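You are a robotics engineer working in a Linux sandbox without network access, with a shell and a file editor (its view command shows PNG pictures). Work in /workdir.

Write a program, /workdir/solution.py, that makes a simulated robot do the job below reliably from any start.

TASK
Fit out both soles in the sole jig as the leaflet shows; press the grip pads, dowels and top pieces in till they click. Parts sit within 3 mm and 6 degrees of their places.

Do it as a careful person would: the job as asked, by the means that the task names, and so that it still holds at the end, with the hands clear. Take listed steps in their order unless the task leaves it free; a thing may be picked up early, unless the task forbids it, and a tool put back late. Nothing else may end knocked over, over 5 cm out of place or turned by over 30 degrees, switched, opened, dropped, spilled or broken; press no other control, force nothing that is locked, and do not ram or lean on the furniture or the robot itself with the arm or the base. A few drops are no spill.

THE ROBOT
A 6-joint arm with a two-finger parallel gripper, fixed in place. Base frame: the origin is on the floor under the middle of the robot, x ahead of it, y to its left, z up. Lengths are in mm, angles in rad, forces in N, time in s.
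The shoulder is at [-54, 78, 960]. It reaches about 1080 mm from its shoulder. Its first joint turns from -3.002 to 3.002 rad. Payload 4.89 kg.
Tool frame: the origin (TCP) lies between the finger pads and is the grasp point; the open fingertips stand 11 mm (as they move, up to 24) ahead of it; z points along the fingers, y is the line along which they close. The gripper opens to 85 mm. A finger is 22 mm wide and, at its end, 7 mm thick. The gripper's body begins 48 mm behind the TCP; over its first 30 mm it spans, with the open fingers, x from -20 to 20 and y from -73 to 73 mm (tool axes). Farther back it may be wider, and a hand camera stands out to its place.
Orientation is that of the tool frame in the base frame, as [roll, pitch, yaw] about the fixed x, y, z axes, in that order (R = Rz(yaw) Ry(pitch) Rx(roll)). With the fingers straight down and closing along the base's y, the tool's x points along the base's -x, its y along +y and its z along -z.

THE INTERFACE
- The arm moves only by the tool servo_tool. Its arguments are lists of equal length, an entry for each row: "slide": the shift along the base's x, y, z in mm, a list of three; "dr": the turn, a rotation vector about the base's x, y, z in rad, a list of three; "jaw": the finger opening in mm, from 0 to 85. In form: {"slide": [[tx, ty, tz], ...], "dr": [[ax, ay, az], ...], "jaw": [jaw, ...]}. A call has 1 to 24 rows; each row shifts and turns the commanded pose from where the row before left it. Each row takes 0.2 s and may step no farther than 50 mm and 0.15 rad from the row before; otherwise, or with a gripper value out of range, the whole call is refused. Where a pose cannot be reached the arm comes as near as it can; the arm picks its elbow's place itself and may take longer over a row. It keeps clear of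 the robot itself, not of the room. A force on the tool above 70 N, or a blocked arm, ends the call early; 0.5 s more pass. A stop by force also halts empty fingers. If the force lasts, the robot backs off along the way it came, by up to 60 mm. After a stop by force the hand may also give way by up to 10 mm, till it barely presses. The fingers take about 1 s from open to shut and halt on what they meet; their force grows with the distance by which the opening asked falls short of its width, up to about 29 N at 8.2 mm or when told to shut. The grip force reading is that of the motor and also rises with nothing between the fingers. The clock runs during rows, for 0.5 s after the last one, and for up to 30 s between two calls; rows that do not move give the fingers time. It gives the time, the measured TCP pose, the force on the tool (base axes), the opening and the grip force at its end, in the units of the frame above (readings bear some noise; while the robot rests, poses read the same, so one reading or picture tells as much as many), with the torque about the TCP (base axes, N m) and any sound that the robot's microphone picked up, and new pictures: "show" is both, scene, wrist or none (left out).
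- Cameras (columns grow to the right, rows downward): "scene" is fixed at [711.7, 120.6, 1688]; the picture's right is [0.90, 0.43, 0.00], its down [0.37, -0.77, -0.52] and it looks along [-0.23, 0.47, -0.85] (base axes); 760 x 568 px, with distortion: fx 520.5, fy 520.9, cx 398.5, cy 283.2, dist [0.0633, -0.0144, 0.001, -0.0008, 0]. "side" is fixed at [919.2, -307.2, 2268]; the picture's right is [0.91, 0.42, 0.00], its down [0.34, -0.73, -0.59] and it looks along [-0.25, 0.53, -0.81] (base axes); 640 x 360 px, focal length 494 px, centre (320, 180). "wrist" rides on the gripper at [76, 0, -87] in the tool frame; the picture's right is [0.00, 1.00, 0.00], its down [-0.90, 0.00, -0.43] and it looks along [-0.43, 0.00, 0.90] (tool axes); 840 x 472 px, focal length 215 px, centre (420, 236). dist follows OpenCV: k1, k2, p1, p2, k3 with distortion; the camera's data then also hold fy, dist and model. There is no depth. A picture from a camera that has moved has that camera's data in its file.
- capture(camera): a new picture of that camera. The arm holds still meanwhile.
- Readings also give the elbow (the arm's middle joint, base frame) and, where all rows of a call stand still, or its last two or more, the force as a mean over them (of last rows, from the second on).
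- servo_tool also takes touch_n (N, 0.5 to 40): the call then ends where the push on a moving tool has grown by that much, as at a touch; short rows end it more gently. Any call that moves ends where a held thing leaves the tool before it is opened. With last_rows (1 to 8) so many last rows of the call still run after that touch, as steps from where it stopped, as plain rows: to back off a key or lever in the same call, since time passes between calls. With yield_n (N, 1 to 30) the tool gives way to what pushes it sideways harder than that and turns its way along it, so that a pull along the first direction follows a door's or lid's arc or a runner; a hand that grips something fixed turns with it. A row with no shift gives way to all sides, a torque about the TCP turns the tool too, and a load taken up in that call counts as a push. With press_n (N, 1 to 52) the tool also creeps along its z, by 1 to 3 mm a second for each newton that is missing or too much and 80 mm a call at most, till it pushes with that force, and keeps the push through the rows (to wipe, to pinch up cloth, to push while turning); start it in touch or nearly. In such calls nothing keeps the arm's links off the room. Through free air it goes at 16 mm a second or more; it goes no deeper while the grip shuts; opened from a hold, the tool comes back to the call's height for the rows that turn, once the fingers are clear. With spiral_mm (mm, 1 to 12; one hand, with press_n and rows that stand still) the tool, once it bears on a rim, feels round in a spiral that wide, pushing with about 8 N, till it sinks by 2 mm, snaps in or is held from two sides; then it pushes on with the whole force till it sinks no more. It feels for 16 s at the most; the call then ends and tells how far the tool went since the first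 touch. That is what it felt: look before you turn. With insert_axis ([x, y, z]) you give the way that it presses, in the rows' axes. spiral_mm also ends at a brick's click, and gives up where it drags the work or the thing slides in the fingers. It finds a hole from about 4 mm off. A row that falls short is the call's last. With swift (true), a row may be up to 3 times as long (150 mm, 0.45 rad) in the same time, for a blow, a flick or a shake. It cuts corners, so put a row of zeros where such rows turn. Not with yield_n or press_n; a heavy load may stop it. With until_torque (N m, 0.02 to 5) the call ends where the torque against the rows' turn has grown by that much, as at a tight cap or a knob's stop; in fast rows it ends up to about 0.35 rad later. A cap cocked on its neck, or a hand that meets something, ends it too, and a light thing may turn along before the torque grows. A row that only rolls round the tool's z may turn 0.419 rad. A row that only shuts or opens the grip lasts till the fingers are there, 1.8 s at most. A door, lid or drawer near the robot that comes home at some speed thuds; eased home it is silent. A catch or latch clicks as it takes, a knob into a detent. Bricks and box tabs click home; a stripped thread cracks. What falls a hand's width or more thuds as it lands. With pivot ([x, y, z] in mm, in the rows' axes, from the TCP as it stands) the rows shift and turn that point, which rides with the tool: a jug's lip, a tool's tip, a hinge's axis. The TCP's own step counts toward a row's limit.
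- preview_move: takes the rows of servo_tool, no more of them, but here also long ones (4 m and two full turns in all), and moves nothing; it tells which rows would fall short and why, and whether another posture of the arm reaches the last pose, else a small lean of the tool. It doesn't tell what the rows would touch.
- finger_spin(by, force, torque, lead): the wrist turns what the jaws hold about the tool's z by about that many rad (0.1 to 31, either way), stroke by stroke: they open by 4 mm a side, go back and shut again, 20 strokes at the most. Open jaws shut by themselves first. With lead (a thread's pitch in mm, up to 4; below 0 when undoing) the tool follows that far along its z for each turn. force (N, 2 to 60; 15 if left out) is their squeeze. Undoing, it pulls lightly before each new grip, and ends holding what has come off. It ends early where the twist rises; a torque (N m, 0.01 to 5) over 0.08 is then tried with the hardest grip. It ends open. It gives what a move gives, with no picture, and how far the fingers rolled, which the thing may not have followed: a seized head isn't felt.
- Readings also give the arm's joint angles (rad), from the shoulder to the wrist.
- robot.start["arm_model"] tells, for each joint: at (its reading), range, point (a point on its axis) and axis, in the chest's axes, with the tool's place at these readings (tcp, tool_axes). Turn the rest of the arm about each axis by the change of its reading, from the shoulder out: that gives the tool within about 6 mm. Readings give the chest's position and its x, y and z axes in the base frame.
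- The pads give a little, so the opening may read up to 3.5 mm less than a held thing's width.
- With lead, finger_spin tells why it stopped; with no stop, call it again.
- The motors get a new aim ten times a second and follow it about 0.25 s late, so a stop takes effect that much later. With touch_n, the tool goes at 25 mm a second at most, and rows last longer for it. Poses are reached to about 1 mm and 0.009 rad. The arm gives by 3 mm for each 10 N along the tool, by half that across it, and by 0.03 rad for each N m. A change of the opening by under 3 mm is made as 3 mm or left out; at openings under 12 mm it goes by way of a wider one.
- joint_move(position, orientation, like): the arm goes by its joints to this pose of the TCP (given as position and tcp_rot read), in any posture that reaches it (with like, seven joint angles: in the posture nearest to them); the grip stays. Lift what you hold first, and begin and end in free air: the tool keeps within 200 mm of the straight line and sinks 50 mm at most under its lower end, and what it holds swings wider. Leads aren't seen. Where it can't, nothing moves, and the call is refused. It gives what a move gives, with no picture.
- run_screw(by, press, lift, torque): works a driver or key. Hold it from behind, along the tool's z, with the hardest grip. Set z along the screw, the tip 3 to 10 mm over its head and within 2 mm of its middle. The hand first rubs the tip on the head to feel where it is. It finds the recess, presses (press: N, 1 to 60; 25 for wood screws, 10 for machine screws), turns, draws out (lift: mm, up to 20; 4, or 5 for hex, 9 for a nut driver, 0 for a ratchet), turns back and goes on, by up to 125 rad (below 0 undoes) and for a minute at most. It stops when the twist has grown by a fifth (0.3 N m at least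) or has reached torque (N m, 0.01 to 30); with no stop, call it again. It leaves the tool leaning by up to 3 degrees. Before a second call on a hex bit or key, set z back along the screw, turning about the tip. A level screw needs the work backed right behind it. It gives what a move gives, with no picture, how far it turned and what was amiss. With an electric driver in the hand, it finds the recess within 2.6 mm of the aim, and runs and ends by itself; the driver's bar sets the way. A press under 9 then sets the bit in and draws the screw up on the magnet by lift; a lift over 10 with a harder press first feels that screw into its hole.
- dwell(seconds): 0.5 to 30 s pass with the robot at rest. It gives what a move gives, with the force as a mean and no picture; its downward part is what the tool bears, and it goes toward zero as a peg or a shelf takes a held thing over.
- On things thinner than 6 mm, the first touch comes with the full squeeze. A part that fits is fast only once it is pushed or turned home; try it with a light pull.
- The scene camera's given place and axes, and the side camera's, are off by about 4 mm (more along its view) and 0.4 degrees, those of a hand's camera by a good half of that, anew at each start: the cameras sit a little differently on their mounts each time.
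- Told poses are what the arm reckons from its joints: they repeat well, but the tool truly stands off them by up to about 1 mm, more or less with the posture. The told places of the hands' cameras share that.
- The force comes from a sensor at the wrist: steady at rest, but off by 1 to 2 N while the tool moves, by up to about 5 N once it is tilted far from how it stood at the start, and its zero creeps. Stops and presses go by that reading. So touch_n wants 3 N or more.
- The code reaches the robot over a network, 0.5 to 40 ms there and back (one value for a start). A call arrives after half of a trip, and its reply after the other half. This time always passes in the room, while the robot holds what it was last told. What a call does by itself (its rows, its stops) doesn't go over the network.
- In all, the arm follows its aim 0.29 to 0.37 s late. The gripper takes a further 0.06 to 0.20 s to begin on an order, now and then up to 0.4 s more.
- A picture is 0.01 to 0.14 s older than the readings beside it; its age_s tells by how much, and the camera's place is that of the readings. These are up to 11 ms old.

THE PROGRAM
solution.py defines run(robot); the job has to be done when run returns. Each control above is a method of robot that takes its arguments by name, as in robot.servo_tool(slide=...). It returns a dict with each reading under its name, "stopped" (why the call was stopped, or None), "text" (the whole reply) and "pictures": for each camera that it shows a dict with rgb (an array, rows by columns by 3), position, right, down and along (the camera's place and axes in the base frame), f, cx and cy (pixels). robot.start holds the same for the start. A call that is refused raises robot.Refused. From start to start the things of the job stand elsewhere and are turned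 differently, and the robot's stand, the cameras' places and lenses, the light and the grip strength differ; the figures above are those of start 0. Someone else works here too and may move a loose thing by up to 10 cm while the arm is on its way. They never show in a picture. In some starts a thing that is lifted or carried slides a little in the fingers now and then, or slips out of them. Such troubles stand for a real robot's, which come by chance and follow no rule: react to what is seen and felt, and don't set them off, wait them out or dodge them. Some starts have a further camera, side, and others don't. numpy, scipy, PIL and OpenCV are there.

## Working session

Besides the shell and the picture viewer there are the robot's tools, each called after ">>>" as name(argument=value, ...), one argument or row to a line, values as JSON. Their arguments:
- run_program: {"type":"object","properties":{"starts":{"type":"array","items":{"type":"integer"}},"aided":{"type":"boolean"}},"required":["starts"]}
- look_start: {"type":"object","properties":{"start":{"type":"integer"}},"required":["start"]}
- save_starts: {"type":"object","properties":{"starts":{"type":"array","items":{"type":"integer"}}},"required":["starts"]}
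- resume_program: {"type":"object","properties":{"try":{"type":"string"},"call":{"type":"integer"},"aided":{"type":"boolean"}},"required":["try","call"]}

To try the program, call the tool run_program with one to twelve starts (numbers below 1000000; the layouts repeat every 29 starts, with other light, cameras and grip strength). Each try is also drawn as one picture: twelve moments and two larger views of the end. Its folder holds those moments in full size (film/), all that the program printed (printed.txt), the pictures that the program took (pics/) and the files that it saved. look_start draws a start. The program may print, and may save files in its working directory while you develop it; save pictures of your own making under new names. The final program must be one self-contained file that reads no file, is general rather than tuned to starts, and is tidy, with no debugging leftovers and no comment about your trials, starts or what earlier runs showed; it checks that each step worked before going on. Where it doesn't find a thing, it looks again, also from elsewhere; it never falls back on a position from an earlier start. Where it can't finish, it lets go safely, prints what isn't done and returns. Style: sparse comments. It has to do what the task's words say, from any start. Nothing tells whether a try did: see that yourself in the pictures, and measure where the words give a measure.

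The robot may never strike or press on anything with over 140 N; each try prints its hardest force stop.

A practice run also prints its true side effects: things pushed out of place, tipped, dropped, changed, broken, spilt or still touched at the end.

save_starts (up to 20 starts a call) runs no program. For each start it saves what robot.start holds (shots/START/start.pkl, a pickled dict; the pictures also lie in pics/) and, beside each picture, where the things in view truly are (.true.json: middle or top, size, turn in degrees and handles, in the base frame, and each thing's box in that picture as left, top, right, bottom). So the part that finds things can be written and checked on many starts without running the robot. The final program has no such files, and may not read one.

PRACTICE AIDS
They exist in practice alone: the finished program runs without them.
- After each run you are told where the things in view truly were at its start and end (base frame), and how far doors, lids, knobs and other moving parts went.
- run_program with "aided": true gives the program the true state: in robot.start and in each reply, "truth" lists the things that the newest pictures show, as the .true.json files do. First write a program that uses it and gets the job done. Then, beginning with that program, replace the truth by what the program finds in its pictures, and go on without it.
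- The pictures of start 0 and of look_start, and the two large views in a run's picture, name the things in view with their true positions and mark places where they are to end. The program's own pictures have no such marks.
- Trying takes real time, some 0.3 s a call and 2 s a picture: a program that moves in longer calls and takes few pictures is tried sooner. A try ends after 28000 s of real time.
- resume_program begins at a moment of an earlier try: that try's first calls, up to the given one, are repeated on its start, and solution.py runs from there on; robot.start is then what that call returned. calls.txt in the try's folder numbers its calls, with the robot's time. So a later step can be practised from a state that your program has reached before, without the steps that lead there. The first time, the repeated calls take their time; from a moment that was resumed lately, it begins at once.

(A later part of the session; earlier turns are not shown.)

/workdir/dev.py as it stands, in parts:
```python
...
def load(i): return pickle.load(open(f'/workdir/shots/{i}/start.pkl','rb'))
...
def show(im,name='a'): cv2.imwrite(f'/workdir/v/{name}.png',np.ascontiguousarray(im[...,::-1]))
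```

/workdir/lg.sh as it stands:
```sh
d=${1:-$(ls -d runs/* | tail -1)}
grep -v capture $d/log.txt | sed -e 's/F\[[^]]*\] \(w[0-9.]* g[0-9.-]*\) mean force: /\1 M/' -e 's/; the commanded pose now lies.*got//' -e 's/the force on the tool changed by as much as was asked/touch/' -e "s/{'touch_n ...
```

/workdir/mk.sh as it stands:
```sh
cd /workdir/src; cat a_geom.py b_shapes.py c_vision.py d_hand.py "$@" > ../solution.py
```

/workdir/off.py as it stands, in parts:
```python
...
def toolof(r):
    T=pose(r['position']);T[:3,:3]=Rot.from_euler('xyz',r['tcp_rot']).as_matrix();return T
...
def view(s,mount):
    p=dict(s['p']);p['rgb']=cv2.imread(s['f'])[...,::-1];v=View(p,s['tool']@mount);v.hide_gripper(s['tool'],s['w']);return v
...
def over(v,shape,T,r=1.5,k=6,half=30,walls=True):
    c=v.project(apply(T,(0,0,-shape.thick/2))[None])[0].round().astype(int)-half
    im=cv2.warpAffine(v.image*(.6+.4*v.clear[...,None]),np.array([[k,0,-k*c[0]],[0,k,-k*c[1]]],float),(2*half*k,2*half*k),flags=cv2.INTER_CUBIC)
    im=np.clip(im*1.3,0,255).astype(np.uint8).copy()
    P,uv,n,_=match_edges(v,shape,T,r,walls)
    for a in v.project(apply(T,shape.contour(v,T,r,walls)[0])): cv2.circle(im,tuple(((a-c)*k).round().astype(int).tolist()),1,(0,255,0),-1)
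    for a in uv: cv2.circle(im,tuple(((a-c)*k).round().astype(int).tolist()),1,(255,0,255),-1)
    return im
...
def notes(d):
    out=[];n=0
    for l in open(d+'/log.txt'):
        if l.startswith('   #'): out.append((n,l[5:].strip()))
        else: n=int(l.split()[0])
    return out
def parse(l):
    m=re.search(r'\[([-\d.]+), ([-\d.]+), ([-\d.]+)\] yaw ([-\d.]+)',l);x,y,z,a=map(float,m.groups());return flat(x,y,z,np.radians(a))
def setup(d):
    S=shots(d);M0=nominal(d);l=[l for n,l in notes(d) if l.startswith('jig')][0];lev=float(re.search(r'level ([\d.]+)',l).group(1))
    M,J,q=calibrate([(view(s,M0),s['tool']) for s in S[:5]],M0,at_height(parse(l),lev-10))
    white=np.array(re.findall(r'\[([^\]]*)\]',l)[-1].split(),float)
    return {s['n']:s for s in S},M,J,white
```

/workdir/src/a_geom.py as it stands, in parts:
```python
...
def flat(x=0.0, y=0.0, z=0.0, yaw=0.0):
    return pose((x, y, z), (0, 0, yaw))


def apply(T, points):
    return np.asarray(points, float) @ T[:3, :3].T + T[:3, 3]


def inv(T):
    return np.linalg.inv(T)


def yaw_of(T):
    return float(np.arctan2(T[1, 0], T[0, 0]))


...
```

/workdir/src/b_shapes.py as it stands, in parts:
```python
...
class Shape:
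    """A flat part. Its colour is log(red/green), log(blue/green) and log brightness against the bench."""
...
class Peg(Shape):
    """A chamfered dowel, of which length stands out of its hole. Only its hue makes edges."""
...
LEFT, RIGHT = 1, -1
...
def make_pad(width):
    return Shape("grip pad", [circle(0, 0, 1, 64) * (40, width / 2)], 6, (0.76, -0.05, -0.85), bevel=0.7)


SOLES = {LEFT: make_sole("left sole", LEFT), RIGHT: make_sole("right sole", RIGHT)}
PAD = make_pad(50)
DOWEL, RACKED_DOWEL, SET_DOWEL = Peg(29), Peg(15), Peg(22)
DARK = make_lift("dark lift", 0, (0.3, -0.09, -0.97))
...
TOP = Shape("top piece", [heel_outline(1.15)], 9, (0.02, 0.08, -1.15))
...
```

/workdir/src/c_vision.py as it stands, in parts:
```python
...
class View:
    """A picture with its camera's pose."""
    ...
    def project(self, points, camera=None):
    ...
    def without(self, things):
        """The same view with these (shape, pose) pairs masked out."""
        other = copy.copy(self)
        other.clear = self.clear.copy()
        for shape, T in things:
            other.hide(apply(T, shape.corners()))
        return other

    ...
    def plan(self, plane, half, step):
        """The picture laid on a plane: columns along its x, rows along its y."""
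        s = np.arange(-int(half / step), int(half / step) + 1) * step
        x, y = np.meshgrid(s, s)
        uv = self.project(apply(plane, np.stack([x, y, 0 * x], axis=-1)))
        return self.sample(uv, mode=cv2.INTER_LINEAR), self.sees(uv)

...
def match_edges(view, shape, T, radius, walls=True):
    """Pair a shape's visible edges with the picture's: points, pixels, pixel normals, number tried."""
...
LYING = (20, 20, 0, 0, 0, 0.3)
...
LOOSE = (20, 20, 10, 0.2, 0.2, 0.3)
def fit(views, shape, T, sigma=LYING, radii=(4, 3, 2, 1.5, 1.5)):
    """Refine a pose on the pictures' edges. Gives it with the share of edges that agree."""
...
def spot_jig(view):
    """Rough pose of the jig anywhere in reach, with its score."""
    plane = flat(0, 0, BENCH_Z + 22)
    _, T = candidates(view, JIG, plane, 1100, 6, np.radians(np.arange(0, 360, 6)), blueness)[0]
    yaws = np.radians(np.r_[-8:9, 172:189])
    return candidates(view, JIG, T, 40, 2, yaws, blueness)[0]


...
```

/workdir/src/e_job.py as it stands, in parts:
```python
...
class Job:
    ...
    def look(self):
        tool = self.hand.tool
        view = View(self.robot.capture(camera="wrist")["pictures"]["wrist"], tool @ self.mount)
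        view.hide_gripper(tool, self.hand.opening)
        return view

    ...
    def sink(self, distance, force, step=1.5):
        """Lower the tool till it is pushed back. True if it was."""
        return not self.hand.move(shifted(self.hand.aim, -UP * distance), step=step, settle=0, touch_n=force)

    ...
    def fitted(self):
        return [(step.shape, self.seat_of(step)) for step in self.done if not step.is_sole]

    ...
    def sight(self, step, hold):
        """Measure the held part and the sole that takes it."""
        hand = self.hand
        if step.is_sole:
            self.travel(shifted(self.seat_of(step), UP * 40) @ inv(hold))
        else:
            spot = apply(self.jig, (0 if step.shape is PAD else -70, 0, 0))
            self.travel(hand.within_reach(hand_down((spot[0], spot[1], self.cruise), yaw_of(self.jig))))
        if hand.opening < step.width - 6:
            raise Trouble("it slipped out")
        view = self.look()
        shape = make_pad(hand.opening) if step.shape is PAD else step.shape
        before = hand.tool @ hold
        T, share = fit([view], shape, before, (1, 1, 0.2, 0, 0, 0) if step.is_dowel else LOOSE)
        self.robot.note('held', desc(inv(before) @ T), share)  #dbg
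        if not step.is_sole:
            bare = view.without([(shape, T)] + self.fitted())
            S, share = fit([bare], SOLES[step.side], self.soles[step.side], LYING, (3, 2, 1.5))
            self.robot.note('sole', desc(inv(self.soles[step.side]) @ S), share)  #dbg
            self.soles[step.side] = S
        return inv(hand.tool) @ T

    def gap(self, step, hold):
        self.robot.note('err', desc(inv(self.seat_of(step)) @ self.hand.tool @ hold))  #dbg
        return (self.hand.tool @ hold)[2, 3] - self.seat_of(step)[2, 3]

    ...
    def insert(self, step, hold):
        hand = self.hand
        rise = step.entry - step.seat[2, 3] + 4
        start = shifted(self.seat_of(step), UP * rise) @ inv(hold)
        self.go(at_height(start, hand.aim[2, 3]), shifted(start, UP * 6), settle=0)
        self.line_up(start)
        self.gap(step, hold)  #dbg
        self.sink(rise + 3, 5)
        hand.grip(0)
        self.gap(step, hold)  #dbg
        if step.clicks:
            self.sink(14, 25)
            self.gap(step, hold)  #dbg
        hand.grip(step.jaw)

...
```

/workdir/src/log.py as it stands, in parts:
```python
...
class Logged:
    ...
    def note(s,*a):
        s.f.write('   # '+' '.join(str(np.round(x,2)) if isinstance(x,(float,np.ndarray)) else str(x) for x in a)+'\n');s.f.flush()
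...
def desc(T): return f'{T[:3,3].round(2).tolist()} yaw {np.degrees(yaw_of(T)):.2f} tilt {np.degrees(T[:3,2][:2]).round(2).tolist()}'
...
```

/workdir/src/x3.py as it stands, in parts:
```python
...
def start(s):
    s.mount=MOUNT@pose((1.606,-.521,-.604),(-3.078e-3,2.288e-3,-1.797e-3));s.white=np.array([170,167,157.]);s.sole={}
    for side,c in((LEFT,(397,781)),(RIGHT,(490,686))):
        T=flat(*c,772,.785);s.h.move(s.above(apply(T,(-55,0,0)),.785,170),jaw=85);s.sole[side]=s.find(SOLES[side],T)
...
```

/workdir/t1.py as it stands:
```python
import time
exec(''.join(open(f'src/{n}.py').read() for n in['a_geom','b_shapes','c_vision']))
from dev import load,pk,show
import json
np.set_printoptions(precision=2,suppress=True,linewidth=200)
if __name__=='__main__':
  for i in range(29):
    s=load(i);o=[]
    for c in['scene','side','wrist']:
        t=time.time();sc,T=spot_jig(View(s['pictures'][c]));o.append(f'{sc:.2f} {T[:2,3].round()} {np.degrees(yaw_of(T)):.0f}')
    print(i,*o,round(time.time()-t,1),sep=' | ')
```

View /workdir/v/a.png

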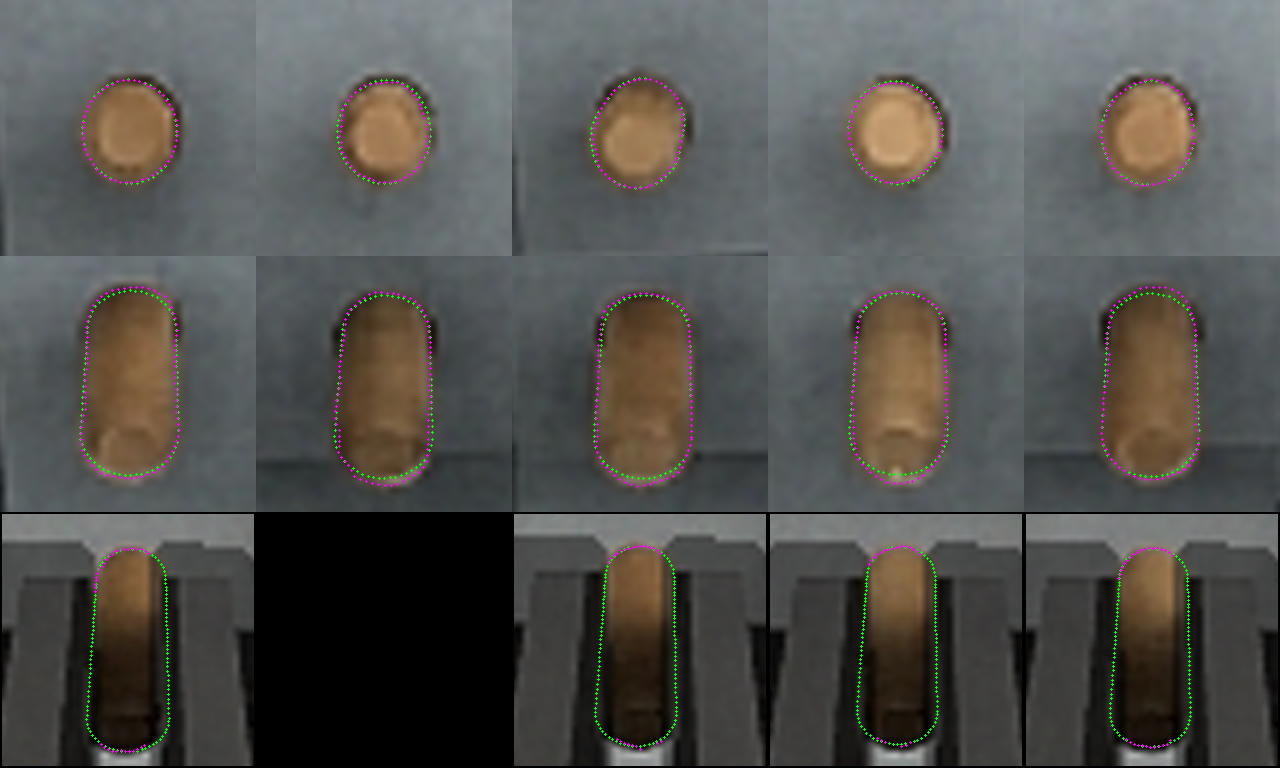

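```bash
cd /workdir; python3 - <<'E'
p='src/b_shapes.py';s=open(p).read()
s=s.replace("Peg(29), Peg(15), Peg(22)","Peg(29), Peg(21), Peg(22)\nDOWEL.channels = np.eye(3)")
open(p,'w').write(s)
p='src/e_job.py';s=open(p).read()
s=s.replace("""        self.gap(step, hold)  #dbg
        self.sink(rise + 3, 5)""","""        self.gap(step, hold)  #dbg
        T, share = fit([self.look()], make_pad(hand.opening) if step.shape is PAD else step.shape, hand.tool @ hold, (1, 1, 0.2, 0, 0, 0) if step.is_dowel else LOOSE); self.robot.note('preins', desc(inv(hand.tool @ hold) @ T), share)  #dbg
        self.sink(rise + 3, 5)""")
s=s.replace("""self.soles[step.side], LYING, (3, 2, 1.5))
""","""self.soles[step.side], LYING, (2, 1.5))
""").replace("""            self.soles[step.side] = S
        return""","""        return""")
s=s.replace("""        if step.is_sole:
            self.soles[step.side] = T
""","""        if step.is_sole:
            self.soles[step.side] = T
        else:
            bare = view.without([(step.shape, seat)] + self.fitted())
            S, share = fit([bare], SOLES[step.side], self.soles[step.side], LYING, (2, 1.5))
            self.robot.note('sole2', desc(inv(self.soles[step.side]) @ S), share)  #dbg
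            if share > 0.7:
                self.soles[step.side] = S
""")
open(p,'w').write(s)
E
sh mk.sh log.py e_job.py
cat > sm.py <<'E'
import sys,re
# compact per-step summary of a run log
for d in sys.argv[1:]:
    print('##',d,end='')
    for l in open(d+'/log.txt'):
        if l.startswith('   #'):
            l=l[5:].strip()
            if l.startswith('survey'): continue
            if l.startswith('====='): print('\n'+l[6:].replace(' on the','').replace(' sole',''),end=':');continue
            l=re.sub(r'(-?\d+\.\d\d+)',lambda m:('%.1f'%float(m.group(1))) if abs(float(m.group(1)))>1 or m.start()<len(l)-5 else '%.2f'%float(m.group(1)),l)
            l=l.replace(' tilt [0.0, 0.0]','').replace('-0.0','0').replace('0.0,','0,').replace(', ',',').replace(' yaw ',' y').replace(' tilt ',' t')
            if l.startswith('inspect'): l='ins '+re.search(r' (\d\.\d) \[',l).group(1)+' '+l.split()[-3]
            print(' |',l,end='')
        else:
            if 'heard' in l: print(' <'+re.search(r'heard: [^/\n]*',l).group(0)+'>',end='')
            if 'left the tool' in l: print(' <LEFT call %s>'%l.split()[0],end='')
    print()
E
```

```text
(no output)
```

>>> run_program(
  starts=[1,2,3,4],
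)

```text
start 1: the program ran to its end; ended at 409 s after 302 calls; force stops 0; side effects: lift tan l is still touched; picture: runs/011_start1/film.png
truly, at the start (base frame, mm): left sole middle [246.0, 777.0, 767.0], turned 16.0 degrees; dark heel lift middle [650.0, 378.0, 763.0], turned 42.0 degrees; pale heel lift middle [528.0, 392.0, 763.0], turned 42.0 degrees; tan heel lift middle [711.0, 433.0, 763.0], turned 42.0 degrees; right sole middle [213.0, 890.0, 767.0], turned 16.0 degrees; dark heel lift middle [650.0, 501.0, 763.0], turned 42.0 degrees; pale heel lift middle [711.0, 309.0, 763.0], turned 42.0 degrees; tan heel lift middle [589.0, 323.0, 763.0], turned 42.0 degrees; heel dowel middle [746.0, 365.0, 763.0], turned -48.0 degrees; heel dowel middle [774.0, 391.0, 763.0], turned -48.0 degrees; rubber top piece middle [650.0, 255.0, 764.0], turned 42.0 degrees; grip pad middle [734.0, 533.0, 760.0], turned -48.0 degrees; heel dowel middle [771.0, 337.0, 763.0], turned -48.0 degrees; heel dowel middle [799.0, 362.0, 763.0], turned -48.0 degrees; rubber top piece middle [589.0, 447.0, 764.0], turned 42.0 degrees; grip pad middle [814.0, 444.0, 760.0], turned -48.0 degrees
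truly, at the end (base frame, mm): left sole middle [432.0, 674.0, 767.0], turned 45.0 degrees; dark heel lift middle [460.0, 517.0, 775.0], turned 45.0 degrees; pale heel lift middle [369.0, 609.0, 781.0], turned 44.0 degrees; tan heel lift middle [720.0, 423.0, 766.0], turned 37.0 degrees; right sole middle [525.0, 580.0, 767.0], turned 45.0 degrees; dark heel lift middle [369.0, 609.0, 775.0], turned 45.0 degrees; pale heel lift middle [460.0, 517.0, 781.0], turned 45.0 degrees; tan heel lift middle [589.0, 323.0, 763.0], turned 42.0 degrees; heel dowel middle [360.0, 600.0, 779.0], turned -52.0 degrees; heel dowel middle [451.0, 508.0, 779.0], turned -50.0 degrees; rubber top piece middle [650.0, 255.0, 764.0], turned 42.0 degrees; grip pad middle [471.0, 713.0, 773.0], turned 44.0 degrees; heel dowel middle [378.0, 619.0, 779.0], turned -49.0 degrees; heel dowel middle [469.0, 526.0, 779.0], turned -50.0 degrees; rubber top piece middle [589.0, 447.0, 764.0], turned 42.0 degrees; grip pad middle [565.0, 618.0, 772.0], turned 44.0 degrees
tan lift on the left sole the grip missed

start 2: the program ran to its end; ended at 489 s after 362 calls; force stops 0; side effects: none; picture: runs/011_start2/film.png
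truly, at the start (base frame, mm): left sole middle [214.0, 827.0, 767.0], turned 41.0 degrees; dark heel lift middle [660.0, 395.0, 763.0], turned 46.0 degrees; pale heel lift middle [537.0, 399.0, 763.0], turned 46.0 degrees; tan heel lift middle [717.0, 454.0, 763.0], turned 46.0 degrees; right sole middle [136.0, 916.0, 767.0], turned 41.0 degrees; dark heel lift middle [651.0, 518.0, 763.0], turned 46.0 degrees; pale heel lift middle [727.0, 331.0, 763.0], turned 46.0 degrees; tan heel lift middle [604.0, 335.0, 763.0], turned 46.0 degrees; heel dowel middle [757.0, 390.0, 763.0], turned -44.0 degrees; heel dowel middle [783.0, 417.0, 763.0], turned -44.0 degrees; rubber top piece middle [670.0, 272.0, 764.0], turned 46.0 degrees; grip pad middle [732.0, 556.0, 760.0], turned -44.0 degrees; heel dowel middle [784.0, 363.0, 763.0], turned -44.0 degrees; heel dowel middle [810.0, 391.0, 763.0], turned -44.0 degrees; rubber top piece middle [594.0, 458.0, 764.0], turned 46.0 degrees; grip pad middle [819.0, 473.0, 760.0], turned -44.0 degrees
truly, at the end (base frame, mm): left sole middle [396.0, 708.0, 767.0], turned 45.0 degrees; dark heel lift middle [426.0, 552.0, 775.0], turned 45.0 degrees; pale heel lift middle [334.0, 644.0, 781.0], turned 46.0 degrees; tan heel lift middle [426.0, 552.0, 787.0], turned 46.0 degrees; right sole middle [490.0, 615.0, 767.0], turned 45.0 degrees; dark heel lift middle [334.0, 644.0, 775.0], turned 45.0 degrees; pale heel lift middle [426.0, 552.0, 781.0], turned 46.0 degrees; tan heel lift middle [335.0, 644.0, 787.0], turned 46.0 degrees; rubber top piece middle [426.0, 552.0, 797.0], turned 42.0 degrees; grip pad middle [435.0, 748.0, 772.0], turned 45.0 degrees; heel dowel middle [343.0, 653.0, 779.0], turned -41.0 degrees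; heel dowel middle [417.0, 543.0, 779.0], turned -44.0 degrees; rubber top piece middle [333.0, 644.0, 798.0], turned 49.0 degrees; grip pad middle [530.0, 654.0, 772.0], turned 45.0 degrees; leaflet middle [596.0, 898.0, 873.0], turned -50.0 degrees; sole rest middle [173.0, 870.0, 751.0], turned -49.0 degrees

start 3: the program ran to its end; ended at 75 s after 51 calls; force stops 0; side effects: sole r is still touched; picture: runs/011_start3/film.png
truly, at the start (base frame, mm): left sole middle [133.0, 764.0, 767.0], turned 45.0 degrees; dark heel lift middle [558.0, 379.0, 763.0], turned 49.0 degrees; pale heel lift middle [435.0, 378.0, 763.0], turned 49.0 degrees; tan heel lift middle [612.0, 441.0, 763.0], turned 49.0 degrees; right sole middle [49.0, 847.0, 767.0], turned 45.0 degrees; dark heel lift middle [543.0, 501.0, 763.0], turned 49.0 degrees; pale heel lift middle [627.0, 318.0, 763.0], turned 49.0 degrees; tan heel lift middle [504.0, 317.0, 763.0], turned 49.0 degrees; heel dowel middle [654.0, 378.0, 763.0], turned -41.0 degrees; heel dowel middle [679.0, 407.0, 763.0], turned -41.0 degrees; rubber top piece middle [574.0, 257.0, 764.0], turned 49.0 degrees; grip pad middle [622.0, 543.0, 760.0], turned -41.0 degrees; heel dowel middle [683.0, 353.0, 763.0], turned -41.0 degrees; heel dowel middle [708.0, 382.0, 763.0], turned -41.0 degrees; rubber top piece middle [489.0, 439.0, 764.0], turned 49.0 degrees; grip pad middle [712.0, 465.0, 760.0], turned -41.0 degrees
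truly, at the end (base frame, mm): left sole middle [326.0, 710.0, 767.0], turned 45.0 degrees; dark heel lift middle [558.0, 379.0, 763.0], turned 49.0 degrees; pale heel lift middle [435.0, 378.0, 763.0], turned 49.0 degrees; tan heel lift middle [612.0, 441.0, 763.0], turned 49.0 degrees; right sole middle [419.0, 616.0, 767.0], turned 45.0 degrees; dark heel lift middle [543.0, 501.0, 763.0], turned 49.0 degrees; pale heel lift middle [627.0, 318.0, 763.0], turned 49.0 degrees; tan heel lift middle [504.0, 317.0, 763.0], turned 49.0 degrees; heel dowel middle [654.0, 378.0, 763.0], turned -41.0 degrees; heel dowel middle [679.0, 407.0, 763.0], turned -41.0 degrees; rubber top piece middle [574.0, 257.0, 764.0], turned 49.0 degrees; grip pad middle [622.0, 543.0, 760.0], turned -41.0 degrees; heel dowel middle [683.0, 353.0, 763.0], turned -41.0 degrees; heel dowel middle [708.0, 382.0, 763.0], turned -41.0 degrees; rubber top piece middle [489.0, 439.0, 764.0], turned 49.0 degrees; grip pad middle [712.0, 465.0, 760.0], turned -41.0 degrees
right sole the arm met something

start 4: the program ran to its end; ended at 508 s after 360 calls; force stops 0; side effects: none; picture: runs/011_start4/film.png
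truly, at the start (base frame, mm): left sole middle [204.0, 802.0, 767.0], turned 42.0 degrees; dark heel lift middle [541.0, 319.0, 763.0], turned 47.0 degrees; pale heel lift middle [418.0, 323.0, 763.0], turned 47.0 degrees; tan heel lift middle [597.0, 379.0, 763.0], turned 47.0 degrees; right sole middle [125.0, 889.0, 767.0], turned 42.0 degrees; dark heel lift middle [530.0, 442.0, 763.0], turned 47.0 degrees; pale heel lift middle [608.0, 256.0, 763.0], turned 47.0 degrees; tan heel lift middle [484.0, 259.0, 763.0], turned 47.0 degrees; heel dowel middle [637.0, 315.0, 763.0], turned -43.0 degrees; heel dowel middle [663.0, 342.0, 763.0], turned -43.0 degrees; rubber top piece middle [551.0, 196.0, 764.0], turned 47.0 degrees; grip pad middle [611.0, 481.0, 760.0], turned -43.0 degrees; heel dowel middle [665.0, 288.0, 763.0], turned -43.0 degrees; heel dowel middle [691.0, 316.0, 763.0], turned -43.0 degrees; rubber top piece middle [474.0, 382.0, 764.0], turned 47.0 degrees; grip pad middle [698.0, 398.0, 760.0], turned -43.0 degrees
truly, at the end (base frame, mm): left sole middle [326.0, 639.0, 767.0], turned 45.0 degrees; dark heel lift middle [356.0, 482.0, 775.0], turned 45.0 degrees; pale heel lift middle [263.0, 575.0, 781.0], turned 45.0 degrees; tan heel lift middle [357.0, 483.0, 787.0], turned 47.0 degrees; right sole middle [420.0, 545.0, 767.0], turned 45.0 degrees; dark heel lift middle [263.0, 574.0, 775.0], turned 45.0 degrees; pale heel lift middle [357.0, 482.0, 781.0], turned 46.0 degrees; tan heel lift middle [263.0, 575.0, 787.0], turned 46.0 degrees; rubber top piece middle [356.0, 482.0, 798.0], turned 47.0 degrees; grip pad middle [460.0, 584.0, 772.0], turned 46.0 degrees; rubber top piece middle [262.0, 575.0, 797.0], turned 47.0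 degrees; grip pad middle [365.0, 678.0, 772.0], turned 45.0 degrees; heel parts board middle [570.0, 350.0, 750.0], turned -43.0 degrees; leaflet middle [493.0, 871.0, 873.0], turned -47.0 degrees; sole rest middle [163.0, 844.0, 751.0], turned -48.0 degrees
```

```bash
cd /workdir; python3 sm.py runs/011_start1 | cut -c1-480; sh lg.sh runs/011_start1 | tail -9 | cut -c1-200;  sh lg.sh runs/011_start3 | tail -8 | cut -c1-200; sh lg.sh runs/011_start2 | tail -22 | cut -c1-200
```

```text
## runs/011_start1 | jig 0.7 [478.1,626.7,762.0] y45.0 1.0 level 772.0 mount [ 0.8  1.9 -3.8] [-1.6 -2.5  0.5] [170.3 166.7 159.1]
left: | ins 0.7 1.0 | pregrasp [0.3,0.4,0.0] y0.1 1.0 | held [0.1,0.3,0.1] y0.2 t[-0.2,-0.1] 0.97 | err [0.3,0.1,11.6] y0.1 t[0.3,0.1] | preins [0,-0.1,0.2] y-0.1 t[-0.1,0] 0.94 | err [0.1,-0.1,0.1] y0.1 t[-0.2,-0.1] | check 0.8 [0.3,-0.2,0.0] y0.1 1.0 [0.3,-0.2,-0.4] y0.1 t[0,0.03]
right: | ins 0.5 0.2 | ins 0.7 1.0 | pregrasp [-0.2,0.1,0.0] y0.0 0.99 | held [0,0.6,-0.5] y-0.1 t[0.3,0.2] 0.98 | err [-0.2,0.3,12.0] y-0.2 t[0,0.16] | preins [0,-0.1,0.1] y0 t[0.1,-0.2] 0.95 | err [0,0.5,-0.3] y-0.2 t[0,0.05] | check 0.8 [0.3,0.2,0.0] y-0.1 1.0 [0.3,0.2,-0.2] y-0.1 t[0,0.17]
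grip pad left: | ins 0.8 1.0 | pregrasp [0.2,0.5,0.0] y0.1 1.0 | held [0.5,0.9,-0.3] y1.3 t[0,3.1] 0.93 | sole [-0.2,0,0.0] y0.0 1.0 | err [-0.2,0.2,9.8] y0.1 t[0,0] | preins [-0.4,-0.4,1.1] y-2.1 t[-0.1,-3.4] 0.98 | err [0.5,-0.6,1.6] y0.1 t[0,0] | err [1.0,-0.5,-0.3] y0.0 t[-0.2,0.39] | check 0.8 [0.1,-0.7,0.0] y-0.7 0.9 [0.5,-0.7,1.4] y-0.6 t[0.6,0.1] | sole2 [0.1,-0.2,0.0] y-0.4 0.93
grip pad right: | ins 0.8 1.0 | pregrasp [0.1,0.5,0.0] y0 1.0 | held [0.1,0.9,-0.2] y0.5 t[-0.9,1.0] 0.97 | sole [-0.3,-0.1,0.0] y0 0.99 | err [-0.3,0.3,9.4] y-0.2 t[-0.3,-0.1] | preins [0.2,-0.3,1.1] y-1.3 t[0.8,-2.2] 1.0 | err [-0.1,0.2,1.1] y-0.2 t[-0.2,0] <heard: snap> | err [0.4,0.3,-1.2] y-0.2 t[-0.6,0.4] | check 0.8 [0.2,0.2,0.0] y-0.9 1.0 [0.2,0.1,0.4] y-1.0 t[-0.3,0] | sole2 [0.2,0.2,0.0] y-0.1 0.98
dowel left: | ins 0.5 1.0 | pregrasp [0.4,-0.1,0.0] y0.0 1.0 | held [0.3,0.3,-0.1] y0 t[0,0] 1.0 | sole [0.3,0.1,0.0] y-0.1 0.98 | err [0.2,-0.3,10.4] y0.3 t[0,0.13] | preins [-0.2,0.2,0.1] y0.0 t[0,0] 1.0 | err [0,0.2,5.6] y0.3 t[0,0.13] <heard: snap> | err [0.5,-0.1,-1.2] y0.3 t[-0.2,0] | check 0.0 [0,0,0.0] y0.0 0.0 [0,0,0.0] y0.0 | sole2 [0.1,-0.1,0.0] y-0.1 0.97
dowel left: | ins 0.4 1.0 | pregrasp [0.2,0,0.0] y0.0 1.0 | held [0.1,0.4,-0.1] y0.0 0.96 | sole [-0.1,0.1,0.0] y0 0.91 | err [0.5,-0.3,10.6] y-0.2 t[0.3,-0.1] | preins [-0.2,0.3,0.1] y0.0 1.0 | err [0.6,-0.1,5.7] y-0.2 t[0.3,-0.1] <heard: snap> | err [1.6,0,-0.9] y-0.2 t[0.1,0] | check 0.1 [1.3,0.1,0.0] y0 0.3 [1.2,0.2,-3.4] y0 t[0,0.12] | sole2 [0.3,0.1,0.0] y0 0.95
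dowel right: | ins 0.5 1.0 | pregrasp [0.4,-0.2,0.0] y0.0 1.0 | held [0.1,0,-0.1] y0 1.0 | sole [0,-0.5,0.0] y-0.1 0.97 | err [0.2,0.2,11.0] y0.2 t[0,0] | preins [-0.3,0,0.0] y0 1.0 | err [0,0.3,5.8] y0.2 t[0,0] <heard: snap> | err [1.0,0.1,-1.1] y0.2 t[-0.3,0] | check 0.1 [0,0,0.0] y0 0.0 [0,0,0.0] y0 | sole2 [0.3,-0.1,0.0] y-0.2 0.99
dowel right: | ins 0.5 1.0 | pregrasp [0.3,-0.1,0.0] y0.0 1.0 | held [0.5,-0.1,-0.1] y0.0 0.96 | sole [-0.2,-0.1,0.0] y-0.1 0.91 | err [-0.6,0.3,10.8] y0.0 t[0,0.17] | preins [-0.3,0.2,0.0] y0 t[0,0] 0.93 | err [0.1,-0.5,5.5] y0.0 t[0,0.17] <heard: snap> | err [1.1,-0.4,-1.6] y0.0 t[-0.3,0.29] | check 0.2 [0.6,-0.1,0.0] y0 0.2 [0.6,-0.1,-0.6] y-0.7 t[0,0.01] | sole2 [-0.2,-0.1,0.0] y0.1 0.95
dark lift left: | ins 0.8 1.0 | pregrasp [0.2,-0.1,0.0] y0.1 0.99 | held [0.6,-0.1,-1.0] y0 t[-0.5,0.7] 0.88 | sole [-0.3,-0.1,0.0] y0.0 0.74 | err [0.1,-0.1,26.1] y-0.1 t[-0.1,-0.1] | preins [0,0.1,0.2] y0 t[0.2,0.1] 0.9 | err [0.1,-0.2,-0.7] y-0.1 t[-0.3,-0.1] | check 0.7 [-0.1,-0.4,0.0] y-0.1 0.8 [-0.1,0,0] y-0.3 t[-0.9,5.2] | sole2 [-0.7,-0.1,0.0] y0 0.99
dark lift right: | ins 0.8 1.0 | pregrasp [-0.1,-0.1,0.0] y0.1 1.0 | held [0,0.2,-0.6] y0.1 t[-0.8,-0.2] 0.88 | sole [0.2,0,0.0] y0 0.73 | err [-0.3,0.2,26.9] y0.1 t[0.1,-0.3] | preins [0,0,0.2] y0 t[0.3,0] 0.89 | err [-0.2,-0.1,-0.3] y0.1 t[0.1,-0.2] | check 0.6 [-0.4,-0.1,0.0] y0.2 0.8 [-0.4,0.2,0.2] y0.0 t[-0.1,4.3] | sole2 [-1.2,0.1,0.0] y0.1 0.97
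pale lift left: | ins 0.8 0.9 | pregrasp [0,0.3,0.0] y0.1 0.99 | held [-0.5,0.4,0.3] y0.0 t[0.1,-0.2] 0.97 | sole [0.7,-0.1,0.0] y0.3 0.32 | err [-0.3,-0.2,21.6] y-0.2 t[0,0] | preins [-0.1,-0.1,0.3] y0.1 t[0.4,0] 0.95 | err [-0.1,-0.1,0.1] y-0.2 t[0,0.06] | check 0.8 [0.2,-0.3,0.0] y0.1 0.9 [0.1,-0.2,0] y-0.1 t[-2.0,1.7] | sole2 [0.1,0,0.0] y0.1 0.98
pale lift right: | ins 0.8 1.0 | pregrasp [0.3,0.2,0.0] y0 1.0 | held [0.2,0.2,-0.2] y-0.2 t[-0.6,0] 0.97 | sole [-0.3,-0.1,0.0] y0.1 0.33 | err [-0.4,-0.2,22.0] y-0.1 t[-0.1,-0.1] | preins [-0.1,-0.1,0.4] y0.0 t[0.5,-0.1] 0.94 | err [-0.2,-0.1,0.0] y-0.1 t[-0.1,-0.1] | check 0.6 [-0.5,-0.2,0.0] y0.1 0.8 [-0.8,-0.1,0.2] y0.0 t[-2.9,0.87] | sole2 [-0.2,0.1,0.0] y0.1 0.97
tan lift left: | ins 0.8 1.0 | pregrasp [-0.2,0.1,0.0] y0.1 1.0 | TROUBLE the grip missed
   # pregrasp [-0.2, 0.1, 0.0] yaw 0.09 tilt [0.0, 0.0] 1.0
295 t401.2 3r [0.0, 0.0, 0.0] j72.0  -> [715.9, 436.7, 796.3] w72.2 g0.1 M[-0.02, -0.27, -0.1]
296 t402.2 2r [-0.6, -0.3, 0.0] j72.0  -> [715.9, 436.7, 796.3] F[0.1, -0.5, -0.2] w72.2 g0.1 
297 t403.3 2r [-0.6, -0.3, 0.0] j72.0  -> [714.7, 436.6, 796.4] F[0.1, -0.6, 0.1] w72.2 g0.0 
298 t404.3 2r [0.4, -0.2, 0.0] j72.0  -> [714.7, 436.6, 796.4] F[0.0, -0.6, 0.2] w72.2 g0.1 
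299 t405.6 3r [0.0, 0.0, -12.8] j72.0 T6} -> [714.8, 436.1, 783.2] F[0.1, 0.2, 0.4] w72.2 g0.1 
300 t406.6 2r [0.0, 0.0, 0.0] j72.0  -> [714.9, 436.1, 783.5] w72.2 g0.1 M[-0.03, 0.05, 0.25]
301 t409.0 2r [0.0, 0.0, 0.0] j0.0  -> [716.4, 436.5, 791.3] w23.8 g28.5 M[-1.27, -0.54, 9.09]
   # TROUBLE the grip missed
44 t66.9 5r [0.0, 0.0, -22.0] j70.0 T6} -> [28.2, 825.5, 777.8] F[0.5, -0.2, 0.5] w70.7 g0.1 
45 t68.0 2r [0.0, 0.0, 0.0] j70.0  -> [28.1, 825.5, 777.9] w70.7 g0.1 M[0.45, -0.14, 0.63]
46 t69.6 2r [0.0, 0.0, 0.0] j0.0  -> [28.1, 825.5, 778.1] w53.7 g30.7 M[0.36, -0.14, 0.76]
47 t73.5 16r [368.5, -232.4, 40.5] j0.0  -> [397.2, 593.9, 817.9] w53.7 g30.2 M[0.36, 0.72, -1.28]
   # held [-0.0, 0.09, -0.08] yaw -0.02 tilt [0.28, 0.12] 1.0
49 t74.6 2r [0.1, -0.1, -22.1] j0.0  -> [397.2, 593.8, 796.5] F[0.1, -0.3, 0.4] w53.0 g0.9 
50 t75.4 3r [0.0, 0.0, -6.0] j0.0  -> [397.1, 593.8, 795.7] F[0.2, -1.1, 2.5] w0.0 g14.2 stopped in row 1: the held thing left the tool; the commanded pose is now the measured one
   # TROUBLE the arm met something
346 t464.9 3r [0.0, 0.0, 0.0] j70.0  -> [672.9, 274.5, 797.4] w70.5 g0.0 M[0.23, -0.15, 0.17]
347 t466.3 4r [0.0, 0.0, -15.3] j70.0 T6} -> [673.1, 274.1, 782.2] F[0.5, -0.1, 0.4] w70.5 g0.0 
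348 t467.3 2r [0.0, 0.0, 0.0] j70.0  -> [673.1, 274.1, 782.5] w70.5 g0.1 M[0.58, -0.07, 0.55]
349 t469.5 2r [0.0, 0.0, 0.0] j0.0  -> [673.2, 274.4, 782.8] w50.5 g27.4 M[0.31, -0.17, 2.36]
350 t473.1 15r [-279.0, 338.2, 68.6] j0.0  -> [392.6, 612.3, 850.3] w50.5 g27.3 M[0.23, -0.44, -0.55]
   # held [4.0, -0.11, -12.94] yaw -1.62 tilt [-18.08, 3.48] 0.9
   # sole [-0.14, 0.02, 0.0] yaw -0.08 tilt [0.0, 0.0] 0.42
352 t474.6 4r [38.1, -56.5, -12.8] j0.0  -> [431.8, 555.4, 837.8] F[-0.4, 0.7, 1.8] w50.5 g27.7 
353 t475.8 3r [-0.0, 0.0, -6.0] j0.0  -> [431.3, 555.5, 831.8] w50.5 g26.7 M[-0.06, 0.72, 1.73]
354 t476.9 2r [0.5, 0.8, 0.0] j0.0  -> [431.6, 556.6, 831.8] F[-0.2, 0.7, 1.7] w50.5 g26.8 
   # err [-0.22, 0.32, 7.45] yaw 0.32 tilt [0.08, 0.01]
   # preins [-0.41, -0.07, -0.26] yaw -0.16 tilt [-2.67, 0.55] 0.89
356 t479.1 8r [0.0, 0.0, -11.0] j0.0 T5} -> [432.1, 556.3, 820.6] F[0.0, 0.4, 2.2] w54.0 g28.9 
357 t480.1 2r [0.0, 0.0, 0.0] j0.0  -> [432.1, 556.3, 820.7] w54.0 g29.3 M[-0.24, 0.34, 1.91]
   # err [-0.08, -0.25, -3.65] yaw 0.32 tilt [0.08, 0.01]
358 t482.8 10r [0.0, 0.0, -14.0] j0.0 T25} -> [434.0, 558.3, 816.7] F[0.1, 0.3, 22.7] w54.0 g28.3 
   # err [3.05, -0.25, -7.78] yaw 0.22 tilt [-0.79, 0.18]
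359 t484.7 2r [0.0, 0.0, 0.0] j70.0  -> [434.1, 558.2, 816.4] w70.5 g0.0 M[-0.26, 0.07, 1.74]
360 t486.7 7r [46.8, 49.7, 43.8] j70.0  -> [478.3, 606.1, 850.6] w70.5 g0.1 M[0.18, -0.02, 0.23]
   # check 0.71 [0.53, -0.05, 0.0] yaw -2.80 tilt [0.0, 0.0] 0.84 [0.42, 0.02, 0.98] yaw -3.18 tilt [-1.72, 0.89]
   # sole2 [0.36, -0.11, 0.0] yaw 0.00 tilt [0.0, 0.0] 0.98
362 t488.8 7r [-87.8, 4.5, 150.0] j70.0  -> [391.0, 610.9, 1000.3] w70.5 g0.1 M[-0.2, -0.48, 0.11]
```

```bash
cd /workdir; cat > q.py <<'E'
from off import *
rec,start=pk('runs/011_start1/rec.pkl')
aim=np.array(start['position'],float);last=0
for n,(name,k,r) in enumerate(rec,1):
    if name!='servo_tool':continue
    p=np.array(r['position'])
    if r['stopped']:
        print(n,'stop',k.get('touch_n'),p,r['ft_force'],r['stopped'][-90:] if n<60 else '');aim=p.copy();last=1
    else:
        aim+=np.sum(k['slide'],0)
        if last or (abs(p[2]-850)<5 and n%3==0): print('   ',n,p-aim,r['ft_force'][2])
        last=0
    if n>215:break
E
python3 q.py | head -70
```

```text
    3 [-0.22  1.57  0.1 ] -0.1
    9 [-0.56  0.94  0.1 ] -0.4
13 stop 3 [461.6 516.9 785.1] [-0.5, 0.0, 0.6]  as was asked; the commanded pose now lies on the row's line, as far along as the tool got
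    14 [0. 0. 0.] 0.7
32 stop 5 [411.2 651.2 777.3] [-0.2, 0.0, -0.2]  as was asked; the commanded pose now lies on the row's line, as far along as the tool got
    33 [0. 0. 0.] -0.9
    39 [-0.62  0.12 -0.31] -0.2
52 stop 5 [502.7 559.4 777.4] [-0.9, -0.3, -0.6]  as was asked; the commanded pose now lies on the row's line, as far along as the tool got
    53 [0. 0. 0.] 0.1
78 stop 5 [471.5 711.6 796.2] [-0.1, -0.1, 1.0] 
    79 [0.  0.1 0.1] 0.7
    84 [-1.42 -0.4  -0.11] 0.2
103 stop 5 [565.4 618.5 795.2] [-0.3, 0.3, 1.0] 
    104 [ 0.1 -0.1  0.1] 1.1
    117 [ 0.64  0.98 -0.41] 0.4
123 stop 5 [377.1 617.8 811.3] [0.0, 0.3, 0.5] 
    124 [0.  0.  0.2] 0.6
    129 [ 0.25 -1.21  0.29] -0.1
148 stop 5 [360.2 600.8 811.8] [0.0, -0.5, -0.2] 
    149 [0.  0.1 0.2] -0.1
170 stop 5 [468.6 526.7 812.5] [0.4, -0.2, 0.3] 
    171 [0.  0.  0.3] 0.4
    174 [-0.2  -0.18  0.09] 0.2
195 stop 5 [450.8 508.7 812.5] [0.0, -0.7, 0.5] 
    196 [0.  0.  0.3] 0.4
    201 [-0.35  0.69  0.09] 0.1
```

```bash
cd /workdir; cat > q2.py <<'E'
from off import *
from scipy.optimize import least_squares
ims=[]
for d in('runs/011_start2','runs/011_start4'):
  S,M,J,white=setup(d);N=notes(d);rec=pk(d+'/rec.pkl')[0]
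  for k,(n,l) in enumerate(N):
    if l.startswith('inspect') and ('pad' in l or 'top' in l) and N[k+2][1].startswith('held'):
        sh=PAD if 'pad' in l else TOP;T=parse(l);nh=N[k+2][0]
        g=[r for name,kk,r in rec[n:nh] if name=='servo_tool' and kk['jaw'][0]==0][0]
        if sh is PAD and np.cos(yaw_of(T)+.0)<0:T=T@flat(yaw=np.pi)
        hold=inv(toolof(g))@T;s=S[nh];v=view(s,M);H=s['tool']@hold
        x=np.array([0,0,0,1,s['w']/(50 if sh is PAD else 54.5)])
        def TT(x): return H@flat(x[0],x[1],0,x[2])
        for rad in(3,2,1.5,1.5):
            s2=Shape('s',[sh.outlines[0]*x[3:5]],sh.thick,sh.colour,bevel=sh.bevel)
            P,uv,nn,tried=match_edges(v,s2,TT(x),rad);P=P/(x[3],x[4],1)
            o=least_squares(lambda x:((v.project(apply(TT(x),P*(x[3],x[4],1)))-uv)*nn).sum(1),x,loss='cauchy',f_scale=.3);x=o.x
        print(sh.name,s['w'],hold[:3,3],x.round(3).tolist(),np.mean(abs(o.fun)<.5).round(2))
        ims.append(over(v,s2,TT(x),k=3,half=65))
show(np.vstack([np.hstack(ims[:4]),np.hstack(ims[4:8])]))
E
python3 q2.py
```

```text
grip pad 46.5 [-0.55  0.19 16.69] [0.02, -0.041, 0.001, 1.005, 0.927] 0.91
grip pad 46.5 [ 0.02 -0.26 15.59] [0.218, 0.397, 0.005, 1.001, 0.926] 0.89
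top piece 50.5 [ 4.62  0.1  12.88] [-0.293, 0.041, 0.002, 0.994, 0.921] 0.85
top piece 50.5 [ 3.95  0.49 12.61] [-0.477, -0.329, 0.002, 0.992, 0.921] 0.89
grip pad 46.0 [-0.64  0.23 15.89] [0.314, -0.057, 0.0, 1.002, 0.921] 0.89
grip pad 46.0 [ 0.13 -0.36 15.29] [0.497, 0.595, 0.002, 1.001, 0.924] 0.89
top piece 50.2 [ 3.91 -0.42 13.2 ] [-0.295, 0.537, 0.002, 0.996, 0.92] 0.93
top piece 50.2 [ 4.12 -0.16 12.3 ] [-0.053, 0.263, 0.002, 0.995, 0.917] 0.98
```

View /workdir/v/a.png

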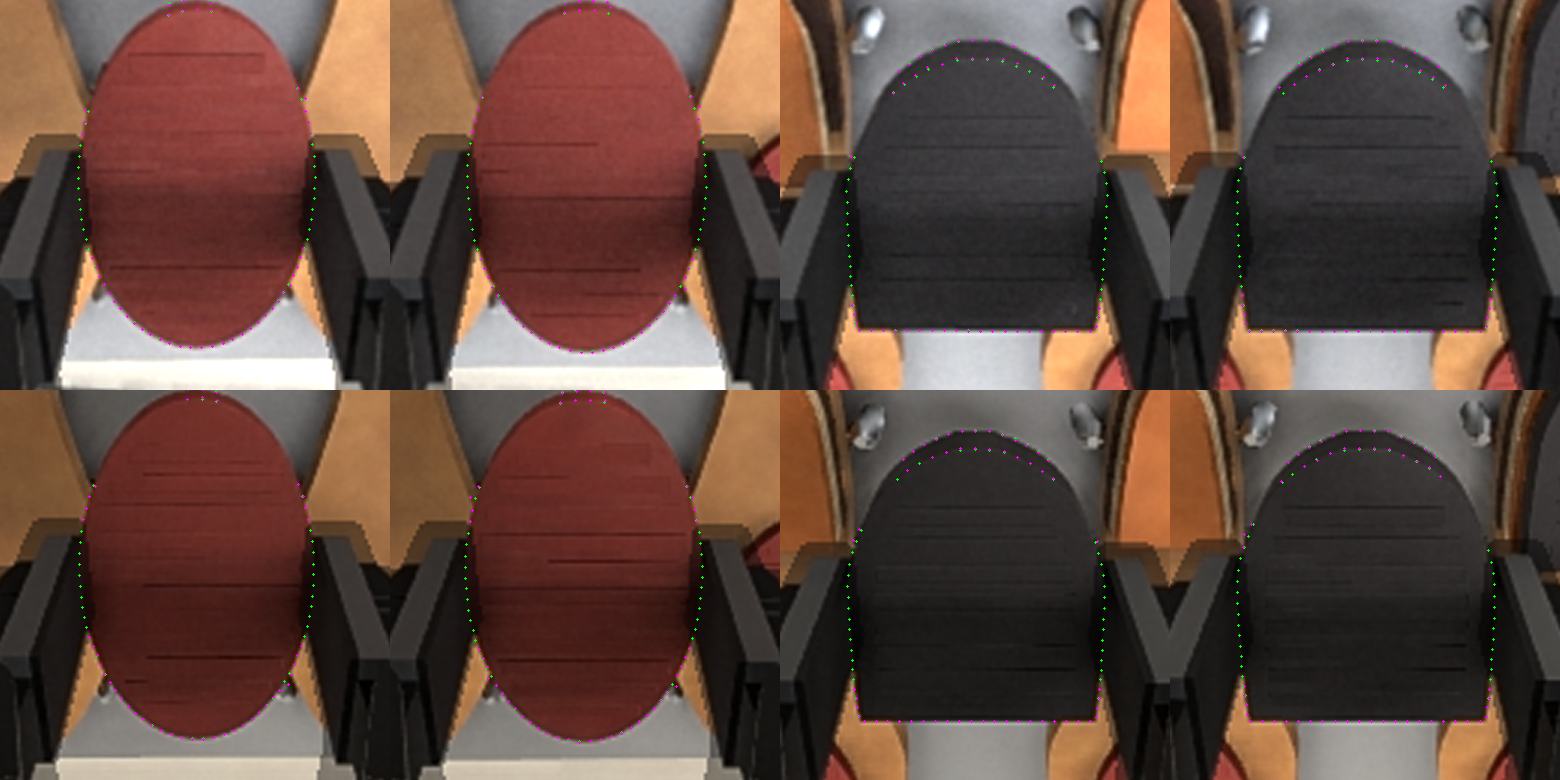

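```bash
cd /workdir; sh lg.sh runs/011_start1 | awk '$1>=214 && $1<=226' | cut -c1-250;  sh lg.sh runs/011_start1 | awk '$1>=235 && $1<=243' | cut -c1-250; sh lg.sh runs/011_start1 | awk '$1>=77 && $1<=83' | cut -c1-250
```

```text
214 t296.2 3r [-55.7, 35.9, -24.4] j0.0  -> [372.7, 613.8, 825.7] F[-0.1, -0.7, -0.3] w56.9 g29.1 
215 t297.4 3r [0.0, 0.0, -6.0] j0.0  -> [372.9, 614.1, 819.6] w56.9 g29.4 M[-0.11, -0.58, 0.11]
216 t298.4 2r [-0.0, -0.8, 0.0] j0.0  -> [373.0, 613.1, 819.8] F[-0.2, -0.5, 0.3] w56.9 g29.6 
218 t303.1 20r [0.0, 0.0, -29.0] j0.0 T5} -> [373.1, 613.1, 793.0] F[0.0, -0.6, 1.9] w56.9 g29.8 
219 t304.2 2r [0.0, 0.0, 0.0] j0.0  -> [373.1, 613.0, 793.0] w56.9 g29.2 M[0.06, -0.24, 2.19]
220 t305.6 2r [0.0, 0.0, 0.0] j72.0  -> [373.2, 613.0, 792.1] w72.9 g0.1 M[-0.35, -0.27, 0.86]
221 t307.5 6r [49.9, 50.8, 59.4] j72.0  -> [422.9, 663.7, 851.3] w72.9 g0.0 M[-0.18, 0.01, 0.11]
223 t310.6 12r [279.5, -231.4, 0.0] j72.0  -> [702.8, 432.9, 851.1] w72.9 g0.1 M[-0.01, -0.5, 0.04]
225 t312.6 6r [-48.5, -49.8, -56.8] j72.0  -> [654.2, 383.2, 794.1] w72.9 g0.1 M[0.1, -0.04, -0.04]
235 t324.9 3r [0.0, 0.0, -6.0] j0.0  -> [465.5, 523.1, 821.1] w56.9 g29.1 M[-0.23, -0.31, 0.01]
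236 t325.9 2r [-0.5, -0.7, 0.0] j0.0  -> [465.5, 523.1, 821.1] F[-0.2, -0.4, 0.1] w56.9 g29.3 
237 t327.0 2r [-0.5, -0.7, 0.0] j0.0  -> [464.5, 522.1, 821.0] F[-0.5, -0.4, -0.3] w56.9 g29.4 
239 t331.7 20r [0.0, 0.0, -29.0] j0.0 T5} -> [464.8, 522.0, 793.8] F[-0.3, -0.9, 1.2] w56.9 g29.3 
240 t332.7 2r [0.0, 0.0, 0.0] j0.0  -> [464.8, 522.0, 793.8] w56.9 g30.3 M[-0.23, -0.85, 1.0]
241 t334.1 2r [0.0, 0.0, 0.0] j72.0  -> [464.8, 521.8, 792.9] w72.2 g0.1 M[-0.03, -0.59, 0.26]
242 t336.0 6r [50.7, 50.4, 58.9] j72.0  -> [514.4, 572.2, 852.0] w72.2 g0.0 M[0.07, -0.03, 0.14]
78 t113.4 9r [0.0, 0.0, -13.0] j0.0 T5} -> [471.5, 711.6, 796.2] F[-0.1, -0.1, 1.0] w49.9 g30.2 stopped in row 9: touch
79 t114.5 2r [0.0, 0.0, 0.0] j0.0  -> [471.5, 711.7, 796.3] w49.9 g30.3 M[-0.45, 0.02, 1.06]
80 t117.1 10r [0.0, 0.0, -14.0] j0.0 T25} -> [471.6, 712.2, 794.4] F[-4.1, -4.0, 21.7] w49.9 g30.6 
81 t119.5 2r [0.0, 0.0, 0.0] j66.0  -> [471.6, 712.2, 794.9] w65.9 g0.0 M[-0.09, -0.08, 0.55]
82 t121.3 6r [53.2, 55.7, 67.8] j66.0  -> [524.0, 767.8, 849.6] w65.5 g0.1 M[-0.18, -0.04, 0.47]
```

```bash
cd /workdir; cat > q.py <<'E'
from off import *
ims=[]
for d in('runs/011_start1','runs/011_start2','runs/011_start3','runs/011_start4'):
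  S,M,J,white=setup(d);v=view(S[min(S)],M)
  rgb,seen=v.plan(J@flat(z=-15),300,1.5);im=np.clip(rgb,0,255).astype(np.uint8).copy()
  for a in range(-300,301,100):
    cv2.line(im,(int(200+a/1.5),0),(int(200+a/1.5),400),(0,200,0),1);cv2.line(im,(0,int(200+a/1.5)),(400,int(200+a/1.5)),(0,200,0),1)
  ims.append(im)
r=[]
for i in(1,2,3,4):
  s=load(i);v=View(s['pictures']['scene']);sc,J=spot_jig(v);rgb,seen=v.plan(J@flat(z=-22),600,3);im=np.clip(rgb,0,255).astype(np.uint8).copy()
  for a in range(-600,601,200):
    cv2.line(im,(int(200+a/3),0),(int(200+a/3),400),(0,200,0),1);cv2.line(im,(0,int(200+a/3)),(400,int(200+a/3)),(0,200,0),1)
  r.append(im)
show(np.vstack([np.hstack(ims),np.hstack(r)]))
E
python3 q.py
```

```text
(no output)
```

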